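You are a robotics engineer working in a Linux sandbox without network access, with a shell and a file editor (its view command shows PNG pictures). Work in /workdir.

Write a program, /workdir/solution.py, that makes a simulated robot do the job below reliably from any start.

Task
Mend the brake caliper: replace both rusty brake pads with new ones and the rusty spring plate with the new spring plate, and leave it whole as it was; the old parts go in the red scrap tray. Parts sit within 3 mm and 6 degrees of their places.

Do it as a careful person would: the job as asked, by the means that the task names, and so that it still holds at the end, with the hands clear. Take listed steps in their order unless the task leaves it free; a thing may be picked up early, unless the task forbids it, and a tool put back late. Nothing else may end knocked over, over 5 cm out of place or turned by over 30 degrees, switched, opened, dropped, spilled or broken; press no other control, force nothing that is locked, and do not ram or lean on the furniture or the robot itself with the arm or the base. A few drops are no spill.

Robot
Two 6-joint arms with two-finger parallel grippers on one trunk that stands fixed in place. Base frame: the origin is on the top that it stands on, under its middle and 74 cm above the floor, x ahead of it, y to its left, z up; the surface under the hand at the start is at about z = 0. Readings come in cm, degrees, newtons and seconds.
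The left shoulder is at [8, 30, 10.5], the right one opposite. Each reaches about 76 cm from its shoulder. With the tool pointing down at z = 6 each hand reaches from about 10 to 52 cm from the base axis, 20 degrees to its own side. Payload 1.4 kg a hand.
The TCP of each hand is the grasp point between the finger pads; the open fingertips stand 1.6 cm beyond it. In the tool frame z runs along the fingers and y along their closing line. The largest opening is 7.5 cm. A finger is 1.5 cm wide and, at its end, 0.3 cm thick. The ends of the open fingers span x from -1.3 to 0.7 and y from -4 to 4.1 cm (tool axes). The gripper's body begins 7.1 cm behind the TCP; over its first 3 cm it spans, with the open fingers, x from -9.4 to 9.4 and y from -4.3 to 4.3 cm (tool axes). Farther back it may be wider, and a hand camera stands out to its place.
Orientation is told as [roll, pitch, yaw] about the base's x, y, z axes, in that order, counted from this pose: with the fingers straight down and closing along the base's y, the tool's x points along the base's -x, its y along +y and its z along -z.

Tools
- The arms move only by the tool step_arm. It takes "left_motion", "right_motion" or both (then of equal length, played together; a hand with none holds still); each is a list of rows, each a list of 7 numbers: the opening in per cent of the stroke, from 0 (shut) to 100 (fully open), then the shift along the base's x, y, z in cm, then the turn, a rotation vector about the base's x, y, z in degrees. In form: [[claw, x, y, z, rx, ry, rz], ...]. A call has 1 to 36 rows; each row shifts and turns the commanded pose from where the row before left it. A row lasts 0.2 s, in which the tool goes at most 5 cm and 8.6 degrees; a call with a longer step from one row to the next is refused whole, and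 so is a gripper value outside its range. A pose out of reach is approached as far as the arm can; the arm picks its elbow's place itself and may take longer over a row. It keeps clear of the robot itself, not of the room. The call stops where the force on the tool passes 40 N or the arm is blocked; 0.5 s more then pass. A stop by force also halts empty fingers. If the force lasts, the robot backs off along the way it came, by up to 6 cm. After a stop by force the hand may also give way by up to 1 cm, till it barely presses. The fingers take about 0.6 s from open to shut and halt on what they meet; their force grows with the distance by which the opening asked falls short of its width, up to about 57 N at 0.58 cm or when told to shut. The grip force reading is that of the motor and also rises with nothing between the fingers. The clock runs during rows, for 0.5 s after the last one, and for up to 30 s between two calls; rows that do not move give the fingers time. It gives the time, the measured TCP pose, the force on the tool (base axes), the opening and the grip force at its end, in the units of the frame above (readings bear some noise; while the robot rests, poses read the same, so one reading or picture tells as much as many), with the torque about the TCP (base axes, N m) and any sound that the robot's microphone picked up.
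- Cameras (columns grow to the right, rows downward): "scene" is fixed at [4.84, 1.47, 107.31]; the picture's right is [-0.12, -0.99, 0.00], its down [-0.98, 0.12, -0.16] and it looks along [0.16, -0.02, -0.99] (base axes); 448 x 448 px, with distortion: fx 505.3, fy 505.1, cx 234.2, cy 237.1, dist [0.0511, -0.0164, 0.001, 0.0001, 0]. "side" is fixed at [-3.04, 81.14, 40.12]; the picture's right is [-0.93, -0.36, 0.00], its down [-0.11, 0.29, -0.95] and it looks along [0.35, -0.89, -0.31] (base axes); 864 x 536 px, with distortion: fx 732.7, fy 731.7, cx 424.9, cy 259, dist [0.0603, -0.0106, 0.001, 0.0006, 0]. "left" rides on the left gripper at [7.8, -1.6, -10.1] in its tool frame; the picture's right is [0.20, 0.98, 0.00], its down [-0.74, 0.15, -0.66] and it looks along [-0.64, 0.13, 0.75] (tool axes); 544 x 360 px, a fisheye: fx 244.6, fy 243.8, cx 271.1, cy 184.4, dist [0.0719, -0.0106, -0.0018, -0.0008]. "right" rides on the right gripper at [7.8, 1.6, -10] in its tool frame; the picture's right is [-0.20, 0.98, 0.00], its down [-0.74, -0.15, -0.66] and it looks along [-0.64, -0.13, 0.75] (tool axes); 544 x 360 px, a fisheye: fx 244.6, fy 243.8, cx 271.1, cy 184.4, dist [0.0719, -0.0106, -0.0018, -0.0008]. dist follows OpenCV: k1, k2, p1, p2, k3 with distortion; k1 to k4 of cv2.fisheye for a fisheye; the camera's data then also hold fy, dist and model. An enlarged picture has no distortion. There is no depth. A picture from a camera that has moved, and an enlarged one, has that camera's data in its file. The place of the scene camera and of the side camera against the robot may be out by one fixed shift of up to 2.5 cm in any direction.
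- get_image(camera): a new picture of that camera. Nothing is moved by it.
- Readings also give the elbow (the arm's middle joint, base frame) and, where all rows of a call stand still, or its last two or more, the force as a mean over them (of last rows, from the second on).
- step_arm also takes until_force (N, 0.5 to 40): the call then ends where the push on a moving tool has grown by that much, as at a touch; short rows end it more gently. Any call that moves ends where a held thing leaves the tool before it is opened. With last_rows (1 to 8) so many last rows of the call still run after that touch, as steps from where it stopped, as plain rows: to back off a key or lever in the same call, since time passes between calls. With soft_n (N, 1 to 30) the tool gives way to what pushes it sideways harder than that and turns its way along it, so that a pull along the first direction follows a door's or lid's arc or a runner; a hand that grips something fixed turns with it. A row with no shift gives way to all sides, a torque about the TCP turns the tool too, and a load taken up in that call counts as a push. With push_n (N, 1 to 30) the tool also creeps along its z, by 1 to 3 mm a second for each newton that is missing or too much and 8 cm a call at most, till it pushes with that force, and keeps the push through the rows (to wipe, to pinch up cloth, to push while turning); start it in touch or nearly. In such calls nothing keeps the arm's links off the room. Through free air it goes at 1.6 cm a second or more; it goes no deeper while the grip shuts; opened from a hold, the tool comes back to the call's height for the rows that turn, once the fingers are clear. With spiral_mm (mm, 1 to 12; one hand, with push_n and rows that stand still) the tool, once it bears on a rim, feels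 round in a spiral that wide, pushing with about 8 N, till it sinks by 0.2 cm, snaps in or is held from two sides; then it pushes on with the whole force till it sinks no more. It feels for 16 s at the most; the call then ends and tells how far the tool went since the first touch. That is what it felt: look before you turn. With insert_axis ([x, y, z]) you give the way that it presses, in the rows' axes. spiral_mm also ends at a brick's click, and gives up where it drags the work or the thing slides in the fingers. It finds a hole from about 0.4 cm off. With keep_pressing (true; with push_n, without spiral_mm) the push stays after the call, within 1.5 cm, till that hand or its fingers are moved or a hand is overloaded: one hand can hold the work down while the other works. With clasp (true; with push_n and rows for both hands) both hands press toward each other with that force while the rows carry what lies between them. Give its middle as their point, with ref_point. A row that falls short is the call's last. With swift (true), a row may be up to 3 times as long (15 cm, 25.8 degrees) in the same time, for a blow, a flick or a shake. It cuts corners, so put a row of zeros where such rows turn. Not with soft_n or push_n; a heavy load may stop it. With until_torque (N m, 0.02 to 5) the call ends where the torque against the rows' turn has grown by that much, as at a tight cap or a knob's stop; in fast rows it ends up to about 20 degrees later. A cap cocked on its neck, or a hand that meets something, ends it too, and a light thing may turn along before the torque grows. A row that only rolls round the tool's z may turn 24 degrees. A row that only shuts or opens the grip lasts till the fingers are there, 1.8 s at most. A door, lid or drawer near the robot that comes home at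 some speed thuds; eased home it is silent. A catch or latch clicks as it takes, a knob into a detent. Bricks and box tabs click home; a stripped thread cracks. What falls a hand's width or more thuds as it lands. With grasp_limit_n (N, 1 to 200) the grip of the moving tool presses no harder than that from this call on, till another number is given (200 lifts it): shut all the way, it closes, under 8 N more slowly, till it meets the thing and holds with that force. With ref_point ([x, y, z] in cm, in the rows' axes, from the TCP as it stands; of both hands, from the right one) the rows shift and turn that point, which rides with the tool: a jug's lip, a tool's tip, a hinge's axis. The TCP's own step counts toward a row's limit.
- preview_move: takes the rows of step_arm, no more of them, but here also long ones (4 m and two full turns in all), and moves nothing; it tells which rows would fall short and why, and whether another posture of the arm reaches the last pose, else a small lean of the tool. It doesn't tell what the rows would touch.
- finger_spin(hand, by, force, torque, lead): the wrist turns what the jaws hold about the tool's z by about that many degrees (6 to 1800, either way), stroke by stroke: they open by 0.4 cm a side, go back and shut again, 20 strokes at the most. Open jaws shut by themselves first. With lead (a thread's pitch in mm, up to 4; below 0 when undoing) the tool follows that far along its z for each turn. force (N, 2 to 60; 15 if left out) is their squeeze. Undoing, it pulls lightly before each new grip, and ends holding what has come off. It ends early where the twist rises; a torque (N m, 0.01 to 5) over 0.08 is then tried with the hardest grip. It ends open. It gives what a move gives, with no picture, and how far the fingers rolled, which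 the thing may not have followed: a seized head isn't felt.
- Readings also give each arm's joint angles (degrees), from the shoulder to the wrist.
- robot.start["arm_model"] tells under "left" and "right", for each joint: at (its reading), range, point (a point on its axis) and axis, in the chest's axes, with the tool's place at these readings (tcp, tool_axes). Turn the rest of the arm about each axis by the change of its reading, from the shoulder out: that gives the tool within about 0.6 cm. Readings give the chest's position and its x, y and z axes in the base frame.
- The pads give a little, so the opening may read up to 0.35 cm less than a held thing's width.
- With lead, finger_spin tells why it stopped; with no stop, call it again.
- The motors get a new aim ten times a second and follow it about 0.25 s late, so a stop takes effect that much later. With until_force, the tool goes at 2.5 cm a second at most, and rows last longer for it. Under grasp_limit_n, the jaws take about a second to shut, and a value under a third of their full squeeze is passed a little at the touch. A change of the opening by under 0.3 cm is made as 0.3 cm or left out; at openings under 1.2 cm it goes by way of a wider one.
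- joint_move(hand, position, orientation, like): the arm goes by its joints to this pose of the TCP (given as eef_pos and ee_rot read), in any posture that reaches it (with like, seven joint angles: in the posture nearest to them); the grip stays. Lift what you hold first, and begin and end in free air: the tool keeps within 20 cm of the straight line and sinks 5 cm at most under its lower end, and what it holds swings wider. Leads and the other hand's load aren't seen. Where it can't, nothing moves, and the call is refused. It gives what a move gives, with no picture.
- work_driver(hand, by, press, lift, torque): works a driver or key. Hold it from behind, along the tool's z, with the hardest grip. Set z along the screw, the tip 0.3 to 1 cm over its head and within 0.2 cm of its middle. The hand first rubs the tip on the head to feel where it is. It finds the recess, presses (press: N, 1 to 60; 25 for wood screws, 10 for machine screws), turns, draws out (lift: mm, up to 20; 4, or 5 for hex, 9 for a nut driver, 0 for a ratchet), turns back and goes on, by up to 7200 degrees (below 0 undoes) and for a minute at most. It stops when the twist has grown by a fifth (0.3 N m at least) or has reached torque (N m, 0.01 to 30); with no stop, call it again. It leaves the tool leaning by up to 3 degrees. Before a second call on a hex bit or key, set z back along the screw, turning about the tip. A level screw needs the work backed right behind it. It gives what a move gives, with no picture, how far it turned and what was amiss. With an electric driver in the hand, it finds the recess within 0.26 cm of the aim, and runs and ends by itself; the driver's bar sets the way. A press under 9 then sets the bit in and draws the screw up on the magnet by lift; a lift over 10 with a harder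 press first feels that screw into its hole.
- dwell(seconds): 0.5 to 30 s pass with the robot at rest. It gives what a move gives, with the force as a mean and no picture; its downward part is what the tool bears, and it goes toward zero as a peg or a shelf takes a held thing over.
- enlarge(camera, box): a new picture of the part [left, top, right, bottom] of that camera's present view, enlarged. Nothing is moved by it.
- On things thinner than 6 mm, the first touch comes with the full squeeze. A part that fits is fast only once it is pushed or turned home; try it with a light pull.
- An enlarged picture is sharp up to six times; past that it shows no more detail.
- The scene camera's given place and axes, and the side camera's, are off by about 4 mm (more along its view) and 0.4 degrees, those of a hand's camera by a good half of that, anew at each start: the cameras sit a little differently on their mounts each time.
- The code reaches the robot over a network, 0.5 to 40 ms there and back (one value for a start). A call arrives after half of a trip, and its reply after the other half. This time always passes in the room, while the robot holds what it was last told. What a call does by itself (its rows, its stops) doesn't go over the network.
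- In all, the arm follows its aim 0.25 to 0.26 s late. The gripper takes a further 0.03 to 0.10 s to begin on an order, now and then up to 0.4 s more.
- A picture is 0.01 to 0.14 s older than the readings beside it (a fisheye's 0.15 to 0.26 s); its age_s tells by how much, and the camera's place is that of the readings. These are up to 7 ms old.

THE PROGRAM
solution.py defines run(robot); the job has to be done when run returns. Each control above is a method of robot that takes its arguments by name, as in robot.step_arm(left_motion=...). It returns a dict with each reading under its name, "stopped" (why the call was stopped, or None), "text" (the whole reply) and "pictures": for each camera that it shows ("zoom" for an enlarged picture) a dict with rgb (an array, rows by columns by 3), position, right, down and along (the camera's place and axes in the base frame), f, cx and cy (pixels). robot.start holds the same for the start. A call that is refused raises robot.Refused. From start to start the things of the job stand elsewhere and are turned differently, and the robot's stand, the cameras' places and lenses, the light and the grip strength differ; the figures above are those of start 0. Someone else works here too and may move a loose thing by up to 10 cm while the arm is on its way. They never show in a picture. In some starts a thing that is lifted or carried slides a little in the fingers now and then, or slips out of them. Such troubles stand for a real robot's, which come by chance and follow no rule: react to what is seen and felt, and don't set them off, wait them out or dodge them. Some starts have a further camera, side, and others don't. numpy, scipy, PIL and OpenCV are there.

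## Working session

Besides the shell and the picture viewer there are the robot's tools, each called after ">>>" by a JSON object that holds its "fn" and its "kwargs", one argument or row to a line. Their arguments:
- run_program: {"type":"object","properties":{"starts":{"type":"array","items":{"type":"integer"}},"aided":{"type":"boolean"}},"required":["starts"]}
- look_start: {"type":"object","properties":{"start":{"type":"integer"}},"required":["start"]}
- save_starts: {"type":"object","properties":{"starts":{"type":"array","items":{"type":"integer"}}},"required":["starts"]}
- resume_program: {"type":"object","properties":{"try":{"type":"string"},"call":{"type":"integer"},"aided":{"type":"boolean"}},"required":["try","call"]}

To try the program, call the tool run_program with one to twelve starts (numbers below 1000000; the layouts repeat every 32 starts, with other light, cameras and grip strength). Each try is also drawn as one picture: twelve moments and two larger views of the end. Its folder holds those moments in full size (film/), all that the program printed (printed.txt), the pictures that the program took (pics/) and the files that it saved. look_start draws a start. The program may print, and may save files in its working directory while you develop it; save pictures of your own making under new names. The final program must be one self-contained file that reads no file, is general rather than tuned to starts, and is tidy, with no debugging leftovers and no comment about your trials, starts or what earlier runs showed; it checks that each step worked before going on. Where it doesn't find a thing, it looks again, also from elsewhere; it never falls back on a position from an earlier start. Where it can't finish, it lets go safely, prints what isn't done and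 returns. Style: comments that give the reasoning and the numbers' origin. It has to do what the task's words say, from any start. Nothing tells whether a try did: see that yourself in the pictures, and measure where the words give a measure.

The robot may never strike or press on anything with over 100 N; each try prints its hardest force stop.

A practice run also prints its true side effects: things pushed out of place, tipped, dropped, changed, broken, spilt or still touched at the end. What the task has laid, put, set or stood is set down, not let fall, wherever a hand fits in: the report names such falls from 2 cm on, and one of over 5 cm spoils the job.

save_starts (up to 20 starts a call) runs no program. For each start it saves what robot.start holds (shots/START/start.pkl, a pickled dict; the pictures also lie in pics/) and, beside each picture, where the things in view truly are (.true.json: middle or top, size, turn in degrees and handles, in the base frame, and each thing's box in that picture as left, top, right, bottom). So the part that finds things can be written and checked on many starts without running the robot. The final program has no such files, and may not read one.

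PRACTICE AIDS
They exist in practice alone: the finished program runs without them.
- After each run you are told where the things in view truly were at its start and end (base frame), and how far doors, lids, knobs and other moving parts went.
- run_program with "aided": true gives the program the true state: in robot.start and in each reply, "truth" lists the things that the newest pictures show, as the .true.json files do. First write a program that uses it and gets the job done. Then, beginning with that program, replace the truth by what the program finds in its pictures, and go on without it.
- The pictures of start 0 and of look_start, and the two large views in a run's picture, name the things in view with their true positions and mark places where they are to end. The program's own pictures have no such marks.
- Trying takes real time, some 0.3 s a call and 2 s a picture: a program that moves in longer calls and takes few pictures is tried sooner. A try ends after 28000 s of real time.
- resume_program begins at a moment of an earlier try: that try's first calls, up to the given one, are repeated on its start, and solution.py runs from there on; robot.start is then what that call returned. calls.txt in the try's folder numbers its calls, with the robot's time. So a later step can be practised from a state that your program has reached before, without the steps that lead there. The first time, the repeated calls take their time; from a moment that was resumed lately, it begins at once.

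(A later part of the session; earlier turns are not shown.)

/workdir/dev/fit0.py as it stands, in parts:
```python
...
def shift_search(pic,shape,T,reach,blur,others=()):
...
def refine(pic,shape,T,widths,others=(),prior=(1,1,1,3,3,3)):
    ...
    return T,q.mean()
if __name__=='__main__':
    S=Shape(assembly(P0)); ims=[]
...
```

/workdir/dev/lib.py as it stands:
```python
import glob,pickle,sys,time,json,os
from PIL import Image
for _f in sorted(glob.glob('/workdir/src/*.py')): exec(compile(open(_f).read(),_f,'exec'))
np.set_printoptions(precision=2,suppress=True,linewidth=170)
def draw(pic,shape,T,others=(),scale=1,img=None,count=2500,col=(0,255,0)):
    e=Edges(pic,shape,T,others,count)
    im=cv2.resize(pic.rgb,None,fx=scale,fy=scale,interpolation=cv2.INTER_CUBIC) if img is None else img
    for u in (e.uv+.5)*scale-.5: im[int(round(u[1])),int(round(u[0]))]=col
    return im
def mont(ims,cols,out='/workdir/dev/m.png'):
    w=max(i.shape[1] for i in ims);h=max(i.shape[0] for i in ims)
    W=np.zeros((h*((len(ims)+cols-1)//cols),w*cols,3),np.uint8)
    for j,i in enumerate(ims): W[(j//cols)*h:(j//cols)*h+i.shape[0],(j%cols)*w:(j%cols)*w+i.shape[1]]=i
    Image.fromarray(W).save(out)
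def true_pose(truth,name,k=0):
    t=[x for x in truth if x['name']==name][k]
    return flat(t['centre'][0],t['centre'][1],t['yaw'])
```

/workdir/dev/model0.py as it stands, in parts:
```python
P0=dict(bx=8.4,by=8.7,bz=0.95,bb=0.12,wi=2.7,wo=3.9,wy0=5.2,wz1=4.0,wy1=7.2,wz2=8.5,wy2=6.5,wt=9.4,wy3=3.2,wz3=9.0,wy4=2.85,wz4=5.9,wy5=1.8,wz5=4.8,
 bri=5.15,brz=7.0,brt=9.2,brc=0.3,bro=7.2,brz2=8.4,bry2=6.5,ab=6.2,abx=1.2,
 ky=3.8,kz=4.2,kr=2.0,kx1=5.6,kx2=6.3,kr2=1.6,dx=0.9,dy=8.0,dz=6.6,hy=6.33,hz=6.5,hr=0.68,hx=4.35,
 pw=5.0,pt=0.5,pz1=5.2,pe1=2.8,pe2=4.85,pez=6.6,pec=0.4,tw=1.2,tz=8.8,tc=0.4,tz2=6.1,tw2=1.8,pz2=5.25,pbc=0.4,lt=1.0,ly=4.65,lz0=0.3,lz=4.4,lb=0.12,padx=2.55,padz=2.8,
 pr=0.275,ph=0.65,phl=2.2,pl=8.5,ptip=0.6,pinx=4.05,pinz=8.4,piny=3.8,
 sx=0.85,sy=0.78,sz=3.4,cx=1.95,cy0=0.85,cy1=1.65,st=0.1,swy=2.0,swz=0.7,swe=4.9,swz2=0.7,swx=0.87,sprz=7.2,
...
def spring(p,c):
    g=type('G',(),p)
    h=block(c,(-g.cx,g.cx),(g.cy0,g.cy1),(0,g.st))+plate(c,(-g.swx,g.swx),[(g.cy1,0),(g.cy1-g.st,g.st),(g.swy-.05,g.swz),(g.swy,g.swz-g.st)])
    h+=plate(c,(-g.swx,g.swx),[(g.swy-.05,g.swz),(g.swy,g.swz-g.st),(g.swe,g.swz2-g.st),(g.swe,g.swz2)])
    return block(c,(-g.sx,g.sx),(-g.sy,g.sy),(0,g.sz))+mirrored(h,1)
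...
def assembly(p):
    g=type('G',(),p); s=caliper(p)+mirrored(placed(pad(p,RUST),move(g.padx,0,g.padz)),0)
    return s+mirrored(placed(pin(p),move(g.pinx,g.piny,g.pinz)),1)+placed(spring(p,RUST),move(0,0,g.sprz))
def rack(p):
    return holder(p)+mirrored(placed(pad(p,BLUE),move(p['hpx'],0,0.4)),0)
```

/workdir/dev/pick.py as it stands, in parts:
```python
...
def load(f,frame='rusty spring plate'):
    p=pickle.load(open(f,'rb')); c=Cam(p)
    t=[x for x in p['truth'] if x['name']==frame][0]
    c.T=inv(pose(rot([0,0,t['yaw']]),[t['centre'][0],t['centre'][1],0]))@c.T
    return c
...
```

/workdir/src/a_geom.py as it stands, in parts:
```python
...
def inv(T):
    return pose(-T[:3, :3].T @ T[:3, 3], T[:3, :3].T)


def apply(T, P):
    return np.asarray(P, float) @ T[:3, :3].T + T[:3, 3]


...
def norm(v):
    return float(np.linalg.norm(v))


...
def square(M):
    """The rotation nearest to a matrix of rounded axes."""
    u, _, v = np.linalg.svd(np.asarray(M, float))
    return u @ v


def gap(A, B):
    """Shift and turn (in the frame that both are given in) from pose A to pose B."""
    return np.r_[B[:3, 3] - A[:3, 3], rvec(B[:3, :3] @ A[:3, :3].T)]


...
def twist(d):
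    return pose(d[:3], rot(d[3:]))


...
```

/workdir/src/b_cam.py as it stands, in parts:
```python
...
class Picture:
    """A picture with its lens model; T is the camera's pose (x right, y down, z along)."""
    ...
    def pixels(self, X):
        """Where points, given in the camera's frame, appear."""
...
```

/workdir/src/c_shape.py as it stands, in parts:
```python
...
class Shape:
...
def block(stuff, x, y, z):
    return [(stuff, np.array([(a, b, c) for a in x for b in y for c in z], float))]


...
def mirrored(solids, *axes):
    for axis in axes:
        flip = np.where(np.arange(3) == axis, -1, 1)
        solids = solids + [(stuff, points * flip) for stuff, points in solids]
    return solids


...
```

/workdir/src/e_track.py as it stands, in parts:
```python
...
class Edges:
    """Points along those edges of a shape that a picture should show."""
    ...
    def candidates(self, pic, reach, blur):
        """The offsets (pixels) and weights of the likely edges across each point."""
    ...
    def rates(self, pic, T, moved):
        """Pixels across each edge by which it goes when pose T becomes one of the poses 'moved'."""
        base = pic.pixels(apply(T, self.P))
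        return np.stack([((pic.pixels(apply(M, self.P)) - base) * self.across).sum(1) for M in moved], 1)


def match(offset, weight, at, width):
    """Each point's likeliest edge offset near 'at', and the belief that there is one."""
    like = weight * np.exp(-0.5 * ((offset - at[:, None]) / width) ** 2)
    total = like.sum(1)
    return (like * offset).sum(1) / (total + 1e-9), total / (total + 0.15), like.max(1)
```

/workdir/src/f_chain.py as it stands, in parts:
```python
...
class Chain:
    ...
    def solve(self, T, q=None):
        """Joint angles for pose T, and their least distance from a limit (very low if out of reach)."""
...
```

>>> {"fn": "run_program", "kwargs": {
  "starts": [5,20,14],
  "aided": true
}}

```text
start 5: the program ran to its end; ended at 195 s after 140 calls; force stops 0; side effects: none; picture: runs/007_start5/film.png
truly, at the start (base frame, cm): new blue brake pad middle [30.9, 22.7, 4.8], turned -92.0 degrees; new blue brake pad middle [31.0, 28.3, 4.8], turned 88.0 degrees; new spring plate middle [15.8, 7.2, 1.7], turned -12.0 degrees; pad pin middle [27.7, 6.1, 8.4], turned -90.0 degrees; pad pin middle [35.3, 6.1, 8.4], turned -90.0 degrees; rusty brake pad middle [31.5, 5.2, 7.2], turned -90.0 degrees; rusty brake pad middle [31.5, 8.8, 7.2], turned 90.0 degrees; rusty spring plate middle [31.5, 7.0, 8.9], turned -90.0 degrees; red scrap tray inside top [35.0, -24.5, 0.4], turned -90.0 degrees; red scrap tray middle [35.0, -24.5, 1.8], turned -90.0 degrees; pad holder middle [31.0, 25.5, 1.2], turned -92.0 degrees; caliper brush middle [62.9, -35.5, 1.9], turned -81.0 degrees; leaflet middle [59.7, 9.5, 13.3], turned -93.0 degrees; caliper cleaner aerosol middle [67.0, 62.0, 10.0], turned -82.0 degrees
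truly, at the end (base frame, cm): new blue brake pad middle [30.9, 22.7, 4.8], turned -92.0 degrees; new blue brake pad middle [31.0, 28.3, 4.8], turned 88.0 degrees; new spring plate middle [15.8, 7.2, 1.7], turned -12.0 degrees; pad pin middle [27.7, 6.1, 8.4], turned -90.0 degrees; pad pin middle [35.3, 6.1, 8.4], turned -90.0 degrees; rusty brake pad middle [31.5, 5.2, 7.2], turned -90.0 degrees; rusty brake pad middle [31.5, 8.8, 7.2], turned 90.0 degrees; rusty spring plate middle [31.5, 7.0, 8.9], turned -90.0 degrees; red scrap tray inside top [35.0, -24.5, 0.4], turned -90.0 degrees; pad holder middle [31.0, 25.5, 1.2], turned -92.0 degrees; red scrap tray middle [35.0, -24.5, 1.8], turned -90.0 degrees

start 20: the program ran to its end; ended at 126 s after 86 calls; force stops 0; side effects: none; picture: runs/007_start20/film.png
truly, at the start (base frame, cm): new blue brake pad middle [14.9, -7.2, 4.8], turned -7.0 degrees; new blue brake pad middle [9.4, -6.5, 4.8], turned 173.0 degrees; new spring plate middle [42.9, 3.1, 1.7], turned -113.0 degrees; pad pin middle [29.4, -11.4, 8.4], turned -45.0 degrees; pad pin middle [34.8, -6.1, 8.4], turned -45.0 degrees; rusty brake pad middle [32.8, -9.4, 7.2], turned -45.0 degrees; rusty brake pad middle [30.2, -6.8, 7.2], turned 135.0 degrees; rusty spring plate middle [31.5, -8.1, 8.9], turned -45.0 degrees; red scrap tray inside top [56.2, -27.9, 0.4], turned -45.0 degrees; red scrap tray middle [56.2, -27.9, 1.8], turned -45.0 degrees; pad paste tub middle [26.2, 46.0, 2.8], turned -57.0 degrees; caliper cleaner aerosol middle [17.7, 55.9, 10.0], turned -37.0 degrees; leaflet middle [57.0, 10.9, 13.3], turned -43.0 degrees; pad holder middle [12.1, -6.9, 1.2], turned -7.0 degrees
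truly, at the end (base frame, cm): new blue brake pad middle [14.9, -7.2, 4.8], turned -7.0 degrees; new blue brake pad middle [9.4, -6.5, 4.8], turned 173.0 degrees; new spring plate middle [42.9, 3.1, 1.7], turned -113.0 degrees; pad pin middle [29.4, -11.4, 8.4], turned -45.0 degrees; pad pin middle [34.8, -6.1, 8.4], turned -45.0 degrees; rusty brake pad middle [32.8, -9.4, 7.2], turned -45.0 degrees; rusty brake pad middle [30.2, -6.8, 7.2], turned 135.0 degrees; rusty spring plate middle [31.5, -8.1, 8.9], turned -45.0 degrees; red scrap tray inside top [56.2, -27.9, 0.4], turned -45.0 degrees; caliper cleaner aerosol middle [17.7, 55.9, 10.0], turned -37.0 degrees; pad paste tub middle [26.2, 46.0, 2.8], turned -57.0 degrees

start 14: the program ran to its end; ended at 192 s after 140 calls; force stops 0; side effects: none; picture: runs/007_start14/film.png
truly, at the start (base frame, cm): new blue brake pad middle [41.7, 21.4, 4.8], turned -89.0 degrees; new blue brake pad middle [41.6, 27.0, 4.8], turned 91.0 degrees; new spring plate middle [39.3, 37.1, 1.7], turned -71.0 degrees; pad pin middle [27.7, 6.1, 8.4], turned -90.0 degrees; pad pin middle [35.3, 6.1, 8.4], turned -90.0 degrees; rusty brake pad middle [31.5, 5.2, 7.2], turned -90.0 degrees; rusty brake pad middle [31.5, 8.8, 7.2], turned 90.0 degrees; rusty spring plate middle [31.5, 7.0, 8.9], turned -90.0 degrees; red scrap tray inside top [35.0, -24.5, 0.4], turned -90.0 degrees; pad holder middle [41.7, 24.2, 1.2], turned -89.0 degrees; red scrap tray middle [35.0, -24.5, 1.8], turned -90.0 degrees; caliper brush middle [62.9, -35.5, 1.9], turned -81.0 degrees; pad paste tub middle [66.0, 49.0, 2.8], turned -102.0 degrees; leaflet middle [61.5, 2.5, 13.3], turned -87.0 degrees; caliper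 cleaner aerosol middle [67.0, 62.0, 10.0], turned -82.0 degrees
truly, at the end (base frame, cm): new blue brake pad middle [41.7, 21.4, 4.8], turned -89.0 degrees; new blue brake pad middle [41.6, 27.0, 4.8], turned 91.0 degrees; new spring plate middle [39.3, 37.1, 1.7], turned -71.0 degrees; pad pin middle [27.7, 6.1, 8.4], turned -90.0 degrees; pad pin middle [35.3, 6.1, 8.4], turned -90.0 degrees; rusty brake pad middle [31.5, 5.2, 7.2], turned -90.0 degrees; rusty brake pad middle [31.5, 8.8, 7.2], turned 90.0 degrees; rusty spring plate middle [31.5, 7.0, 8.9], turned -90.0 degrees; red scrap tray inside top [35.0, -24.5, 0.4], turned -90.0 degrees; red scrap tray middle [35.0, -24.5, 1.8], turned -90.0 degrees; pad holder middle [41.7, 24.2, 1.2], turned -89.0 degrees
```

```bash
cd /workdir; cat > dev/t1.py <<'E'
exec(open('/workdir/dev/lib.py').read())
ims=[]
for f in ['fright100','fright60','fright0','fzright100','fzright25','fzright0']:
    d=pickle.load(open(f'runs/007_start5/{f}.pkl','rb')); pic=Picture(d); M=inv(pic.T)@d['tool']; im=(255*(pic.rgb/255)**0.6).astype(np.uint8)
    print(f,d['gap'],pic.f,pic.c,inv(M)[:3,3])
    for s in(-1,1):
        for x in(-1.3,-0.75,0,0.75):
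            for z in (1.6,0,-2,-4,-6):
                u=pic.pixels(apply(M,[x,s*d['gap']/2,z])); cv2.circle(im,(int(round(u[0])),int(round(u[1]))),1,(255,0,0) if x==0 else (0,255,0),-1)
    ims.append(im)
mont(ims,3)
E
python3 dev/t1.py
```

```text
fright100 7.51 [244.6 243.8] [271.1 184.4] [  7.74   1.65 -10.  ]
fright60 4.49 [244.6 243.8] [271.1 184.4] [  7.76   1.64 -10.02]
fright0 0.0 [244.6 243.8] [271.1 184.4] [  7.76   1.63 -10.01]
fzright100 7.51 [587.5 587.5] [275.1 196.6] [  7.74   1.65 -10.  ]
fzright25 1.91 [587.5 587.5] [275.1 196.6] [  7.76   1.62 -10.02]
fzright0 0.0 [587.5 587.5] [275.1 196.6] [  7.76   1.63 -10.01]
```

View /workdir/dev/m.png

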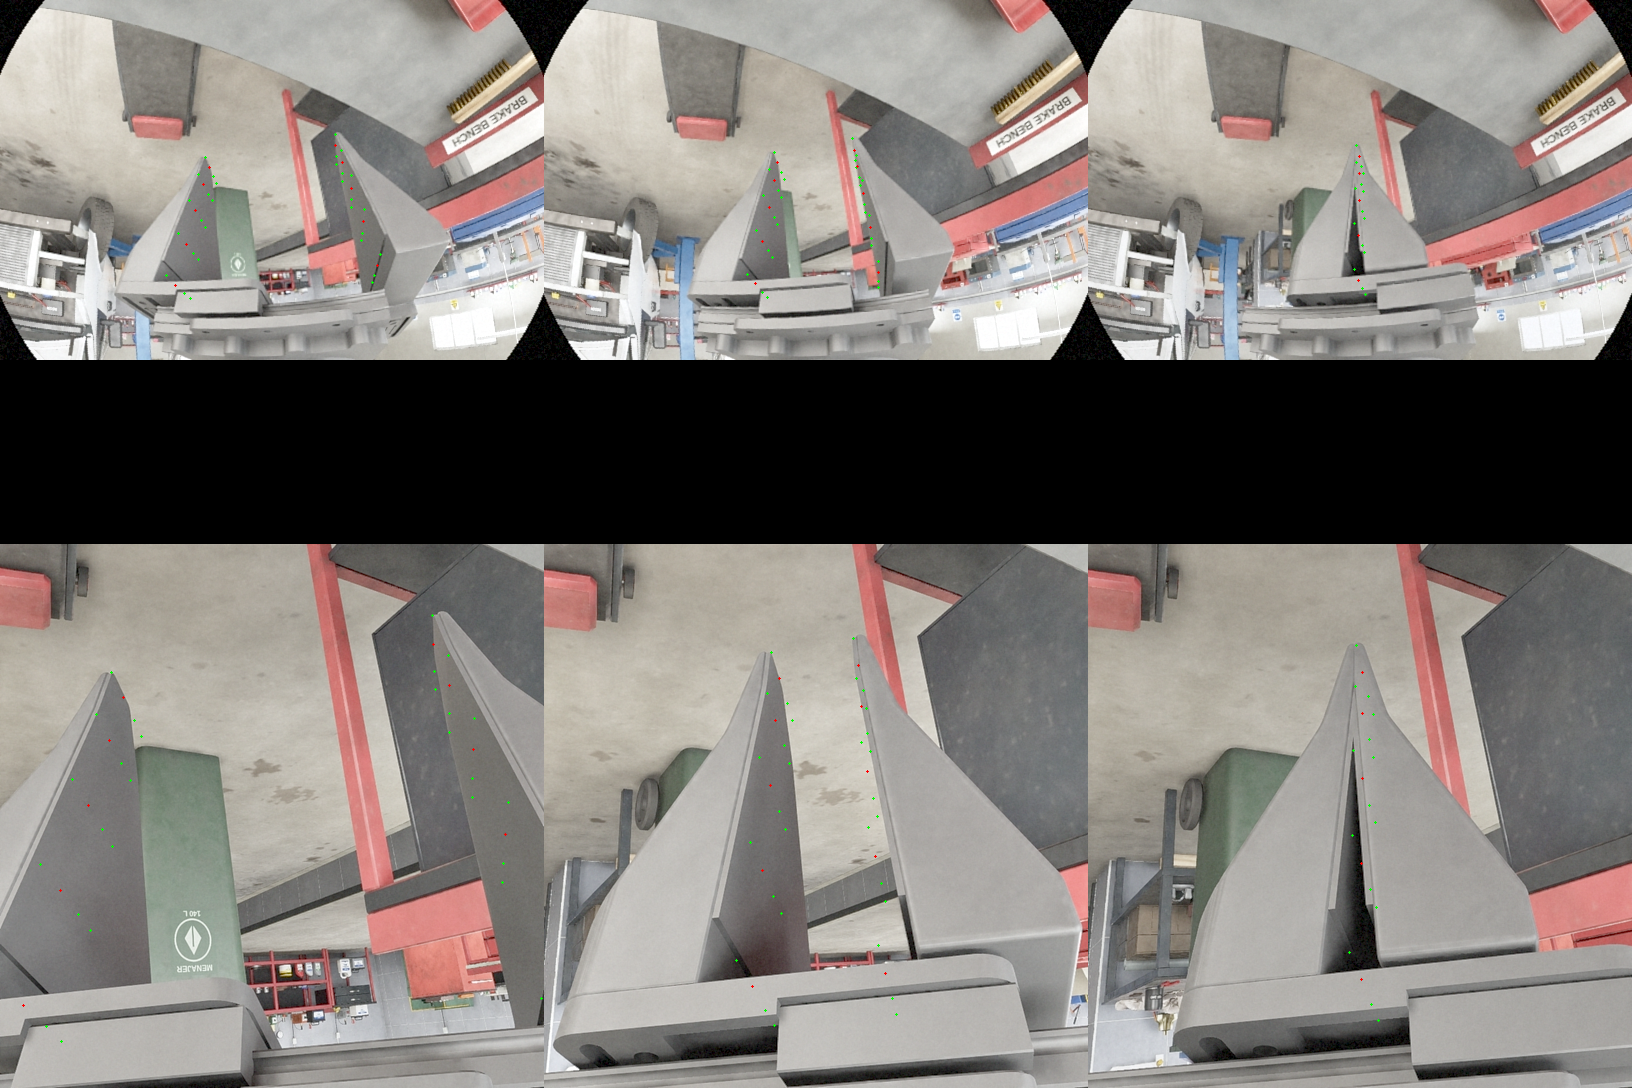

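```bash
cd /workdir; cat > dev/fit1.py <<'E'
exec(open('/workdir/dev/fit0.py').read().split("if __name__")[0])
def fingers_mask(g):
    f=[(VAGUE,np.array([(x,y+g/2,z) for z,x0,x1,y0,y1 in[(1.9,-.6,1.0,-.2,.5),(-4.3,-2.4,2.4,-.1,3.0),(-7.5,-2.8,2.8,0,3.3)] for x in(x0,x1) for y in(y0,y1)]))]
    return Shape(mirrored(f,1)+block(VAGUE,(-3,3.3),(-7,7),(-12,-6.2)))
def views():
    for f in sorted(glob.glob('runs/007_*/[vz]??.pkl')):
        d=pickle.load(open(f,'rb')); yield f,d
if __name__=='__main__':
    S={'cal':Shape(assembly(P0)),'hold':Shape(rack(P0)),'spr':Shape(spring(P0,STEEL))}; N={'cal':'rusty spring plate','hold':'pad holder','spr':'new spring plate'}
    out={}; ims=[]
    for f,d in views():
        pic=Picture(d); W=true_pose(d['truth'],N[d['what']]); T0=inv(pic.T)@W; oth=[(fingers_mask(d['gap']),inv(pic.T)@d['tool'])]; s=S[d['what']]
        if '/v' in f:
            T=shift_search(pic,s,T0,30,1.5,oth); T,q=refine(pic,s,T,[4,3,2,1.3,1],oth,prior=(2,2,2,4,4,4))
        else:
            T=out[f.replace('/z','/v')]['T']; T,q=refine(pic,s,T,[3,2,1.3,1],oth,prior=(2,2,2,4,4,4))
        out[f]=dict(T=T,q=q)
        true_tool=W@inv(T)@inv(pic.T)@d['tool']
        if '/z' in f: print(f[9:],d['side'][0],d['what'],'%.2f %.2f'%(out[f.replace('/z','/v')]['q'],q),gap(d['tool'],true_tool),np.round(d['q']).astype(int)) if 'start5' in f else None
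    pickle.dump(out,open('dev/fit1.pkl','wb'))
    print(sorted((round(v['q'],2),k[9:]) for k,v in out.items())[:25])
E
python3 dev/fit1.py
```

```text
start5/z00.pkl l cal 0.39 0.28 [ 0.01  0.07 -0.21 -0.72 -0.06 -3.07] [21 14 85 69 74 55]
start5/z01.pkl l cal 0.40 0.26 [-0.16 -0.23 -0.12 -0.45 -1.49 -2.79] [  3 -27 125  60  56  85]
start5/z02.pkl l cal 0.41 0.23 [-0.06 -0.28 -0.3  -0.18  0.29 -2.86] [ 30   4  84  72  87 -44]
start5/z03.pkl l cal 0.38 0.27 [-0.17 -0.11 -0.88  1.43  1.07 -2.68] [ 66  -8 106  66 107 -88]
start5/z04.pkl l cal 0.44 0.23 [-0.08 -0.44 -0.02 -0.1  -0.5  -3.13] [ 18   0  84  79  80 -52]
start5/z05.pkl l cal 0.40 0.24 [ 0.04 -0.45  0.02 -0.38 -0.85 -2.77] [ 18 -14 106  72  63 -33]
start5/z06.pkl l cal 0.38 0.23 [-0.05 -0.12 -0.25 -0.2   0.32 -2.94] [ 22 -13 108  62  87  27]
start5/z07.pkl l cal 0.40 0.24 [ 0.03 -0.28 -0.15  0.04  0.05 -2.54] [ 28  -3  97  68  80 -38]
start5/z08.pkl l cal 0.41 0.26 [-0.14  0.14 -1.2   2.52  0.42 -2.9 ] [  81   -6  112   58  117 -104]
start5/z09.pkl l cal 0.37 0.21 [-0.01 -0.28 -0.41  0.77 -0.16 -3.23] [ 50 -14 110  58  83 -22]
start5/z10.pkl l cal 0.39 0.24 [-0.11 -0.26 -0.16  0.04 -0.04 -2.98] [ 29  -1  94  68  87 -14]
start5/z11.pkl l cal 0.38 0.27 [ 0.07 -0.08  0.05 -0.72 -0.98 -2.79] [14 10 86 73 56 60]
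start5/z12.pkl l cal 0.38 0.25 [-0.04 -0.25 -0.19 -1.49 -0.15 -2.14] [ 34  19  75  82  69 -78]
start5/z13.pkl l cal 0.36 0.22 [-0.1  -0.31 -0.39  0.95  0.73 -2.47] [ 41 -18 105  74  97  24]
start5/z14.pkl l hold 0.43 0.39 [-0.02 -0.24 -0.19 -0.17  0.84 -3.16] [ 21 -20 113  66  97  -9]
start5/z15.pkl l hold 0.46 0.35 [ 0.04 -0.46 -0.29  0.09  0.36 -3.05] [ 17 -38 122  69  95 -74]
start5/z16.pkl l hold 0.46 0.37 [-0.1  -0.2  -0.16 -0.49  1.78 -2.65] [ 24 -19 110  83 108  25]
start5/z17.pkl l hold 0.46 0.34 [ 0.06 -0.35 -0.4  -0.3   1.79 -2.59] [ 24   6  94  77 106 -35]
start5/z18.pkl l hold 0.45 0.40 [-0.16 -0.17 -0.6   0.52  1.96 -2.3 ] [  51  -21  116   78  115 -102]
start5/z19.pkl l spr 0.59 0.30 [-0.45 -0.04 -0.66  1.12 -0.47 -2.63] [ 72  -2  92  77  94 -66]
start5/z20.pkl l spr 0.52 0.34 [ 0.2  -0.55  0.19  1.85  1.92 -2.1 ] [ 36 -40 120  78  85  14]
start5/z21.pkl l spr 0.55 0.35 [-0.55 -0.14 -0.5   0.88 -0.56 -2.32] [ 70 -16 110  77  85 -80]
start5/z22.pkl l spr 0.63 0.45 [ 0.06 -0.43 -0.05  0.72  0.8  -2.49] [ 42 -12 104  79  77 -14]
start5/z23.pkl r cal 0.40 0.32 [ 0.3  -0.25 -0.49 -1.99  0.07  0.7 ] [49 22 61 77 66  8]
start5/z24.pkl r cal 0.40 0.29 [ 0.18 -0.21 -0.38 -2.1   0.58  0.35] [43 10 85 62 64 -1]
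start5/z25.pkl r cal 0.45 0.27 [ 0.24 -0.33 -0.36 -2.38  0.36  0.22] [ 49 -12  99  60  75  14]
start5/z26.pkl r cal 0.38 0.30 [ 0.33 -0.29 -0.45 -1.79  0.22  0.41] [ 54  16  68  77  71 -41]
start5/z27.pkl r cal 0.38 0.27 [-0.09 -0.53 -0.75 -2.28 -0.3   1.33] [49 18 76 61 92 84]
start5/z28.pkl r cal 0.38 0.27 [ 0.37 -0.34 -0.62 -1.8  -0.21 -0.02] [52 21 65 69 68 -5]
start5/z29.pkl r cal 0.43 0.28 [ 0.16 -0.34 -0.34 -0.88  0.32  0.32] [ 38  28  62  77  59 -39]
start5/z30.pkl r cal 0.42 0.30 [-0.01 -0.19 -0.57 -2.34  0.67  0.96] [ 56  10  82  65  86 -71]
start5/z31.pkl r cal 0.45 0.28 [ 0.06 -0.37 -0.57 -1.88  0.23  0.65] [35  4 98 65 72 83]
start5/z32.pkl r cal 0.43 0.29 [-0.07 -0.21 -0.52 -2.66 -0.21  0.4 ] [ 71 -14 102  73 102 -88]
start5/z33.pkl r cal 0.44 0.26 [ 0.18 -0.4  -0.53 -2.13  0.04  0.89] [49 26 60 73 86 33]
start5/z34.pkl r cal 0.41 0.28 [ 0.16 -0.5  -0.69 -2.18 -0.22  0.58] [50  6 85 73 94 78]
start5/z35.pkl r cal 0.44 0.32 [-0.04 -0.3  -0.49 -1.76 -0.24  0.43] [ 29  -4 102  70  60  79]
start5/z36.pkl r cal 0.39 0.26 [ 0.01 -0.28 -0.76 -3.36  0.02  1.  ] [ 58  22  76  52  85 -66]
[(np.float64(0.19), 'start20/z12.pkl'), (np.float64(0.2), 'start14/z03.pkl'), (np.float64(0.21), 'start14/z12.pkl'), (np.float64(0.21), 'start5/z09.pkl'), (np.float64(0.22), 'start20/z05.pkl'), (np.float64(0.22), 'start5/z13.pkl'), (np.float64(0.23), 'start14/z00.pkl'), (np.float64(0.23), 'start14/z01.pkl'), (np.float64(0.23), 'start14/z05.pkl'), (np.float64(0.23), 'start20/z03.pkl'), (np.float64(0.23), 'start5/z02.pkl'), (np.float64(0.23), 'start5/z04.pkl'), (np.float64(0.23), 'start5/z06.pkl'), (np.float64(0.24), 'start14/z04.pkl'), (np.float64(0.24), 'start20/z01.pkl'), (np.float64(0.24), 'start20/z06.pkl'), (np.float64(0.24), 'start20/z07.pkl'), (np.float64(0.24), 'start20/z08.pkl'),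 (np.float64(0.24), 'start20/z13.pkl'), (np.float64(0.24), 'start5/z05.pkl'), (np.float64(0.24), 'start5/z07.pkl'), (np.float64(0.24), 'start5/z10.pkl'), (np.float64(0.25), 'start14/z06.pkl'), (np.float64(0.25), 'start14/z08.pkl'), (np.float64(0.25), 'start20/z00.pkl')]
```

```bash
cd /workdir; cat > dev/fit2.py <<'E'
exec(open('/workdir/dev/fit1.py').read().split("if __name__")[0])
def joint_fit(p,builders,data,widths,fixed,sig=0.15):
    """data: list of dict(pic,T,what,oth)"""
    keys=[k for k in p if k not in fixed]; pp=dict(p)
    for w in widths:
        S={n:Shape(b(pp)) for n,b in builders.items()}
        dV={n:np.stack([(np.vstack([x for _,x in b({**pp,k:pp[k]+1e-3})])-S[n].corners)/1e-3 for k in keys],-1) for n,b in builders.items()}
        H=np.eye(len(keys))/sig**2; g=np.array([p[k]-pp[k] for k in keys])/sig**2; back=[]; qs=[]
        for v in data:
            pic,T=v['pic'],v['T']; ww=max(0.8,w*pic.f[0]/norm(T[:3,3]))
            T,q=refine(pic,S[v['what']],T,[ww],v['oth'],prior=v.get('prior',(1,1,1,3,3,3))); v['q']=q
            e=Edges(pic,S[v['what']],T,v['oth'],2500); off,wt=e.candidates(pic,2.5*ww,0.8)
            J=e.rates(pic,T,[T@twist(d) for d in np.eye(6)*0.01])/0.01
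            en,sh=e.source; dP=dV[v['what']][en[:,0]]*(1-sh[:,None,None])+dV[v['what']][en[:,1]]*sh[:,None,None]
            K=np.einsum('ni,nik->nk',J[:,:3],dP)
            d,b,q=match(off,wt,np.zeros(len(J)),ww); b=b/(ww*ww*10)
            A=J.T@(J*b[:,None])+np.diag(1/np.square(v.get('prior',(1,1,1,3,3,3)))); B=J.T@(K*b[:,None]); Ai=np.linalg.inv(A); gj=J.T@(b*d)
            H+=K.T@(K*b[:,None])-B.T@Ai@B; g+=K.T@(b*d)-B.T@Ai@gj; back.append((T,Ai,B,gj)); qs.append(q.mean())
        x=np.linalg.solve(H,g)
        for v,(T,Ai,B,gj) in zip(data,back): v['T']=T@twist(Ai@(gj-B@x))
        for k,dx in zip(keys,x): pp[k]+=dx
        print(w,np.mean(qs),np.abs(x).max(),flush=True)
    sd=np.sqrt(np.diag(np.linalg.inv(H)))
    print(' '.join(f'{k}={pp[k]:.3f}'+('?' if s>0.03 else '') for k,s in zip(keys,sd)))
    return pp
if __name__=='__main__':
    fit=pickle.load(open('dev/fit1.pkl','rb')); data=[]
    for f,d in views():
        if '/z' in f:
            pic=Picture(d); data.append(dict(pic=pic,T=fit[f]['T'],what=d['what'],oth=[(fingers_mask(d['gap']),inv(pic.T)@d['tool'])],f=f))
    B={'cal':assembly,'hold':rack,'spr':lambda p:spring(p,STEEL)}
    pp=joint_fit(P0,B,data,[.12,.12,.1,.1,.08,.08,.06,.06,.05,.04,.04,.03,.03],{'piny','pinz','pw','sz','pl'})
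    pickle.dump((pp,{v['f']:v['T'] for v in data}),open('dev/fit2.pkl','wb'))
    S={n:Shape(b(pp)) for n,b in B.items()}
    mont([draw(v['pic'],S[v['what']],v['T'],v['oth'],scale=1.5,count=4000) for v in [data[i] for i in (2,7,15,20)]],2)
E
time python3 dev/fit2.py
```

```text
Traceback (most recent call last):
  File "/workdir/dev/fit2.py", line 1, in <module>
    exec(open('/workdir/dev/fit1.py').read().split("if __name__")[0])
    ~~~~^^^^^^^^^^^^^^^^^^^^^^^^^^^^^^^^^^^^^^^^^^^^^^^^^^^^^^^^^^^^^
  File "<string>", line 1
    exec(open('/workdir/dev/fit0.py').read().split("
                                                   ^
SyntaxError: unterminated string literal (detected at line 1)

real	0m0.027s
user	0m0.027s
sys	0m0.000s
```

View /workdir/dev/m.png

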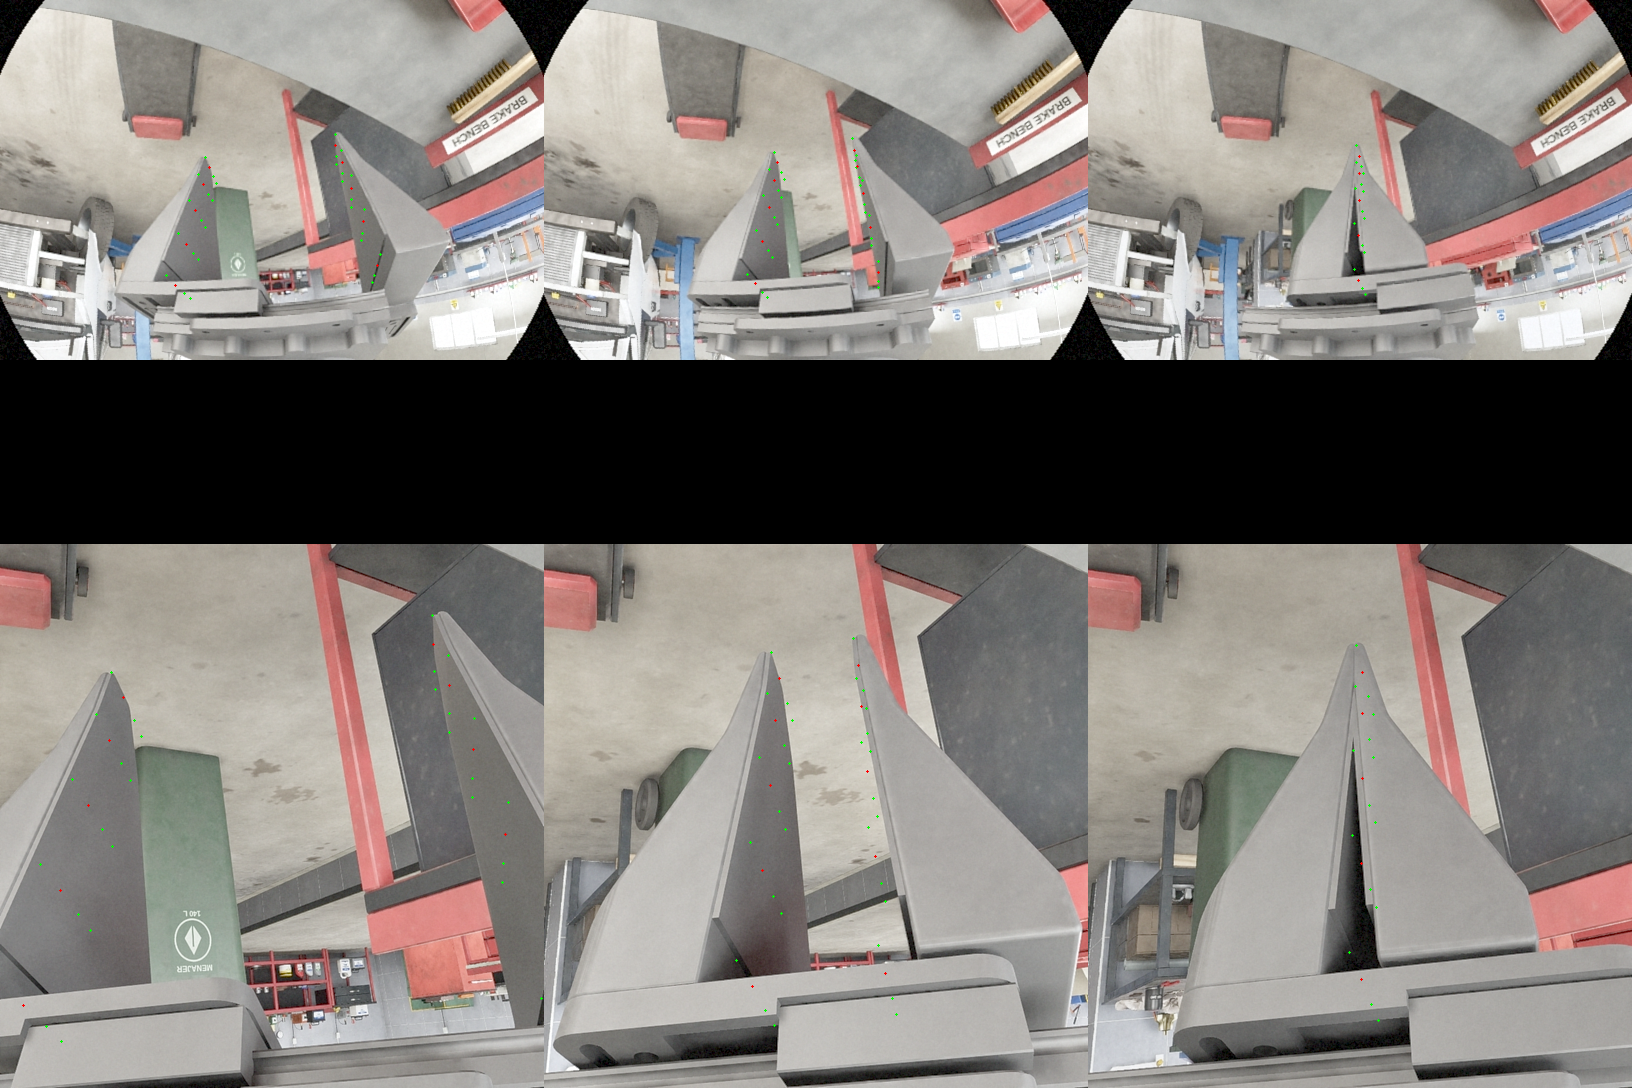

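```bash
cd /workdir; sed -i 's/split("if __name__")/split("\\nif __name__")/' dev/fit1.py dev/fit2.py; time python3 dev/fit2.py
```

```text
0.12 0.6206579727674805 0.1883407737995092
0.12 0.7061178196546567 0.09941532621183836
0.1 0.7207752788223051 0.06186911950807369
0.1 0.7386240266306596 0.03992460608310017
0.08 0.7156648645834524 0.03917840045497377
0.08 0.7210129256930076 0.0426816147402816
0.06 0.683858839587152 0.03989526787927215
0.06 0.6899136233114584 0.025853274812218906
0.05 0.6642074724022329 0.02378355017758163
0.04 0.6268322636855784 0.02898796143702888
0.04 0.6300732895489001 0.041642031223223686
0.03 0.6005815814339599 0.051309433721370264
0.03 0.6027702349412679 0.05701239615615191
bx=8.511 by=8.810 bz=0.899 bb=0.204 wi=2.640 wo=4.013 wy0=5.222 wz1=3.883 wy1=7.208 wz2=8.311 wy2=6.200 wt=9.325 wy3=3.295 wz3=8.920 wy4=2.886 wz4=6.221 wy5=1.799 wz5=4.728 bri=5.058 brz=6.687 brt=8.929 brc=0.313 bro=7.213 brz2=8.315 bry2=6.602 ab=6.381 abx=1.077 ky=3.901 kz=4.025 kr=1.988 kx1=5.463 kx2=6.122 kr2=1.613 dx=1.014 dy=8.004 dz=6.506 hy=6.306 hz=6.505 hr=0.679 hx=4.441 pt=0.516 pz1=5.125 pe1=2.796 pe2=4.808 pez=6.521 pec=0.401 tw=1.206 tz=8.726 tc=0.502 tz2=5.924 tw2=1.800 pz2=5.250? pbc=0.081 lt=0.991 ly=4.695 lz0=0.057 lz=4.305 lb=0.137 padx=2.583 padz=2.793 pr=0.231 ph=0.626 phl=2.162 ptip=0.432 pinx=3.999 sx=0.889 sy=0.792 cx=1.949 cy0=0.755 cy1=1.591 st=0.142 swy=2.054 swz=0.886 swe=4.880 swz2=0.869 swx=0.898 sprz=7.103 ox=5.027 oy=5.620 oz=2.227 oi=3.694 om=1.965 ob=-0.001 hpx=3.561
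real	1m55.557s
user	3m36.137s
sys	0m11.828s
```

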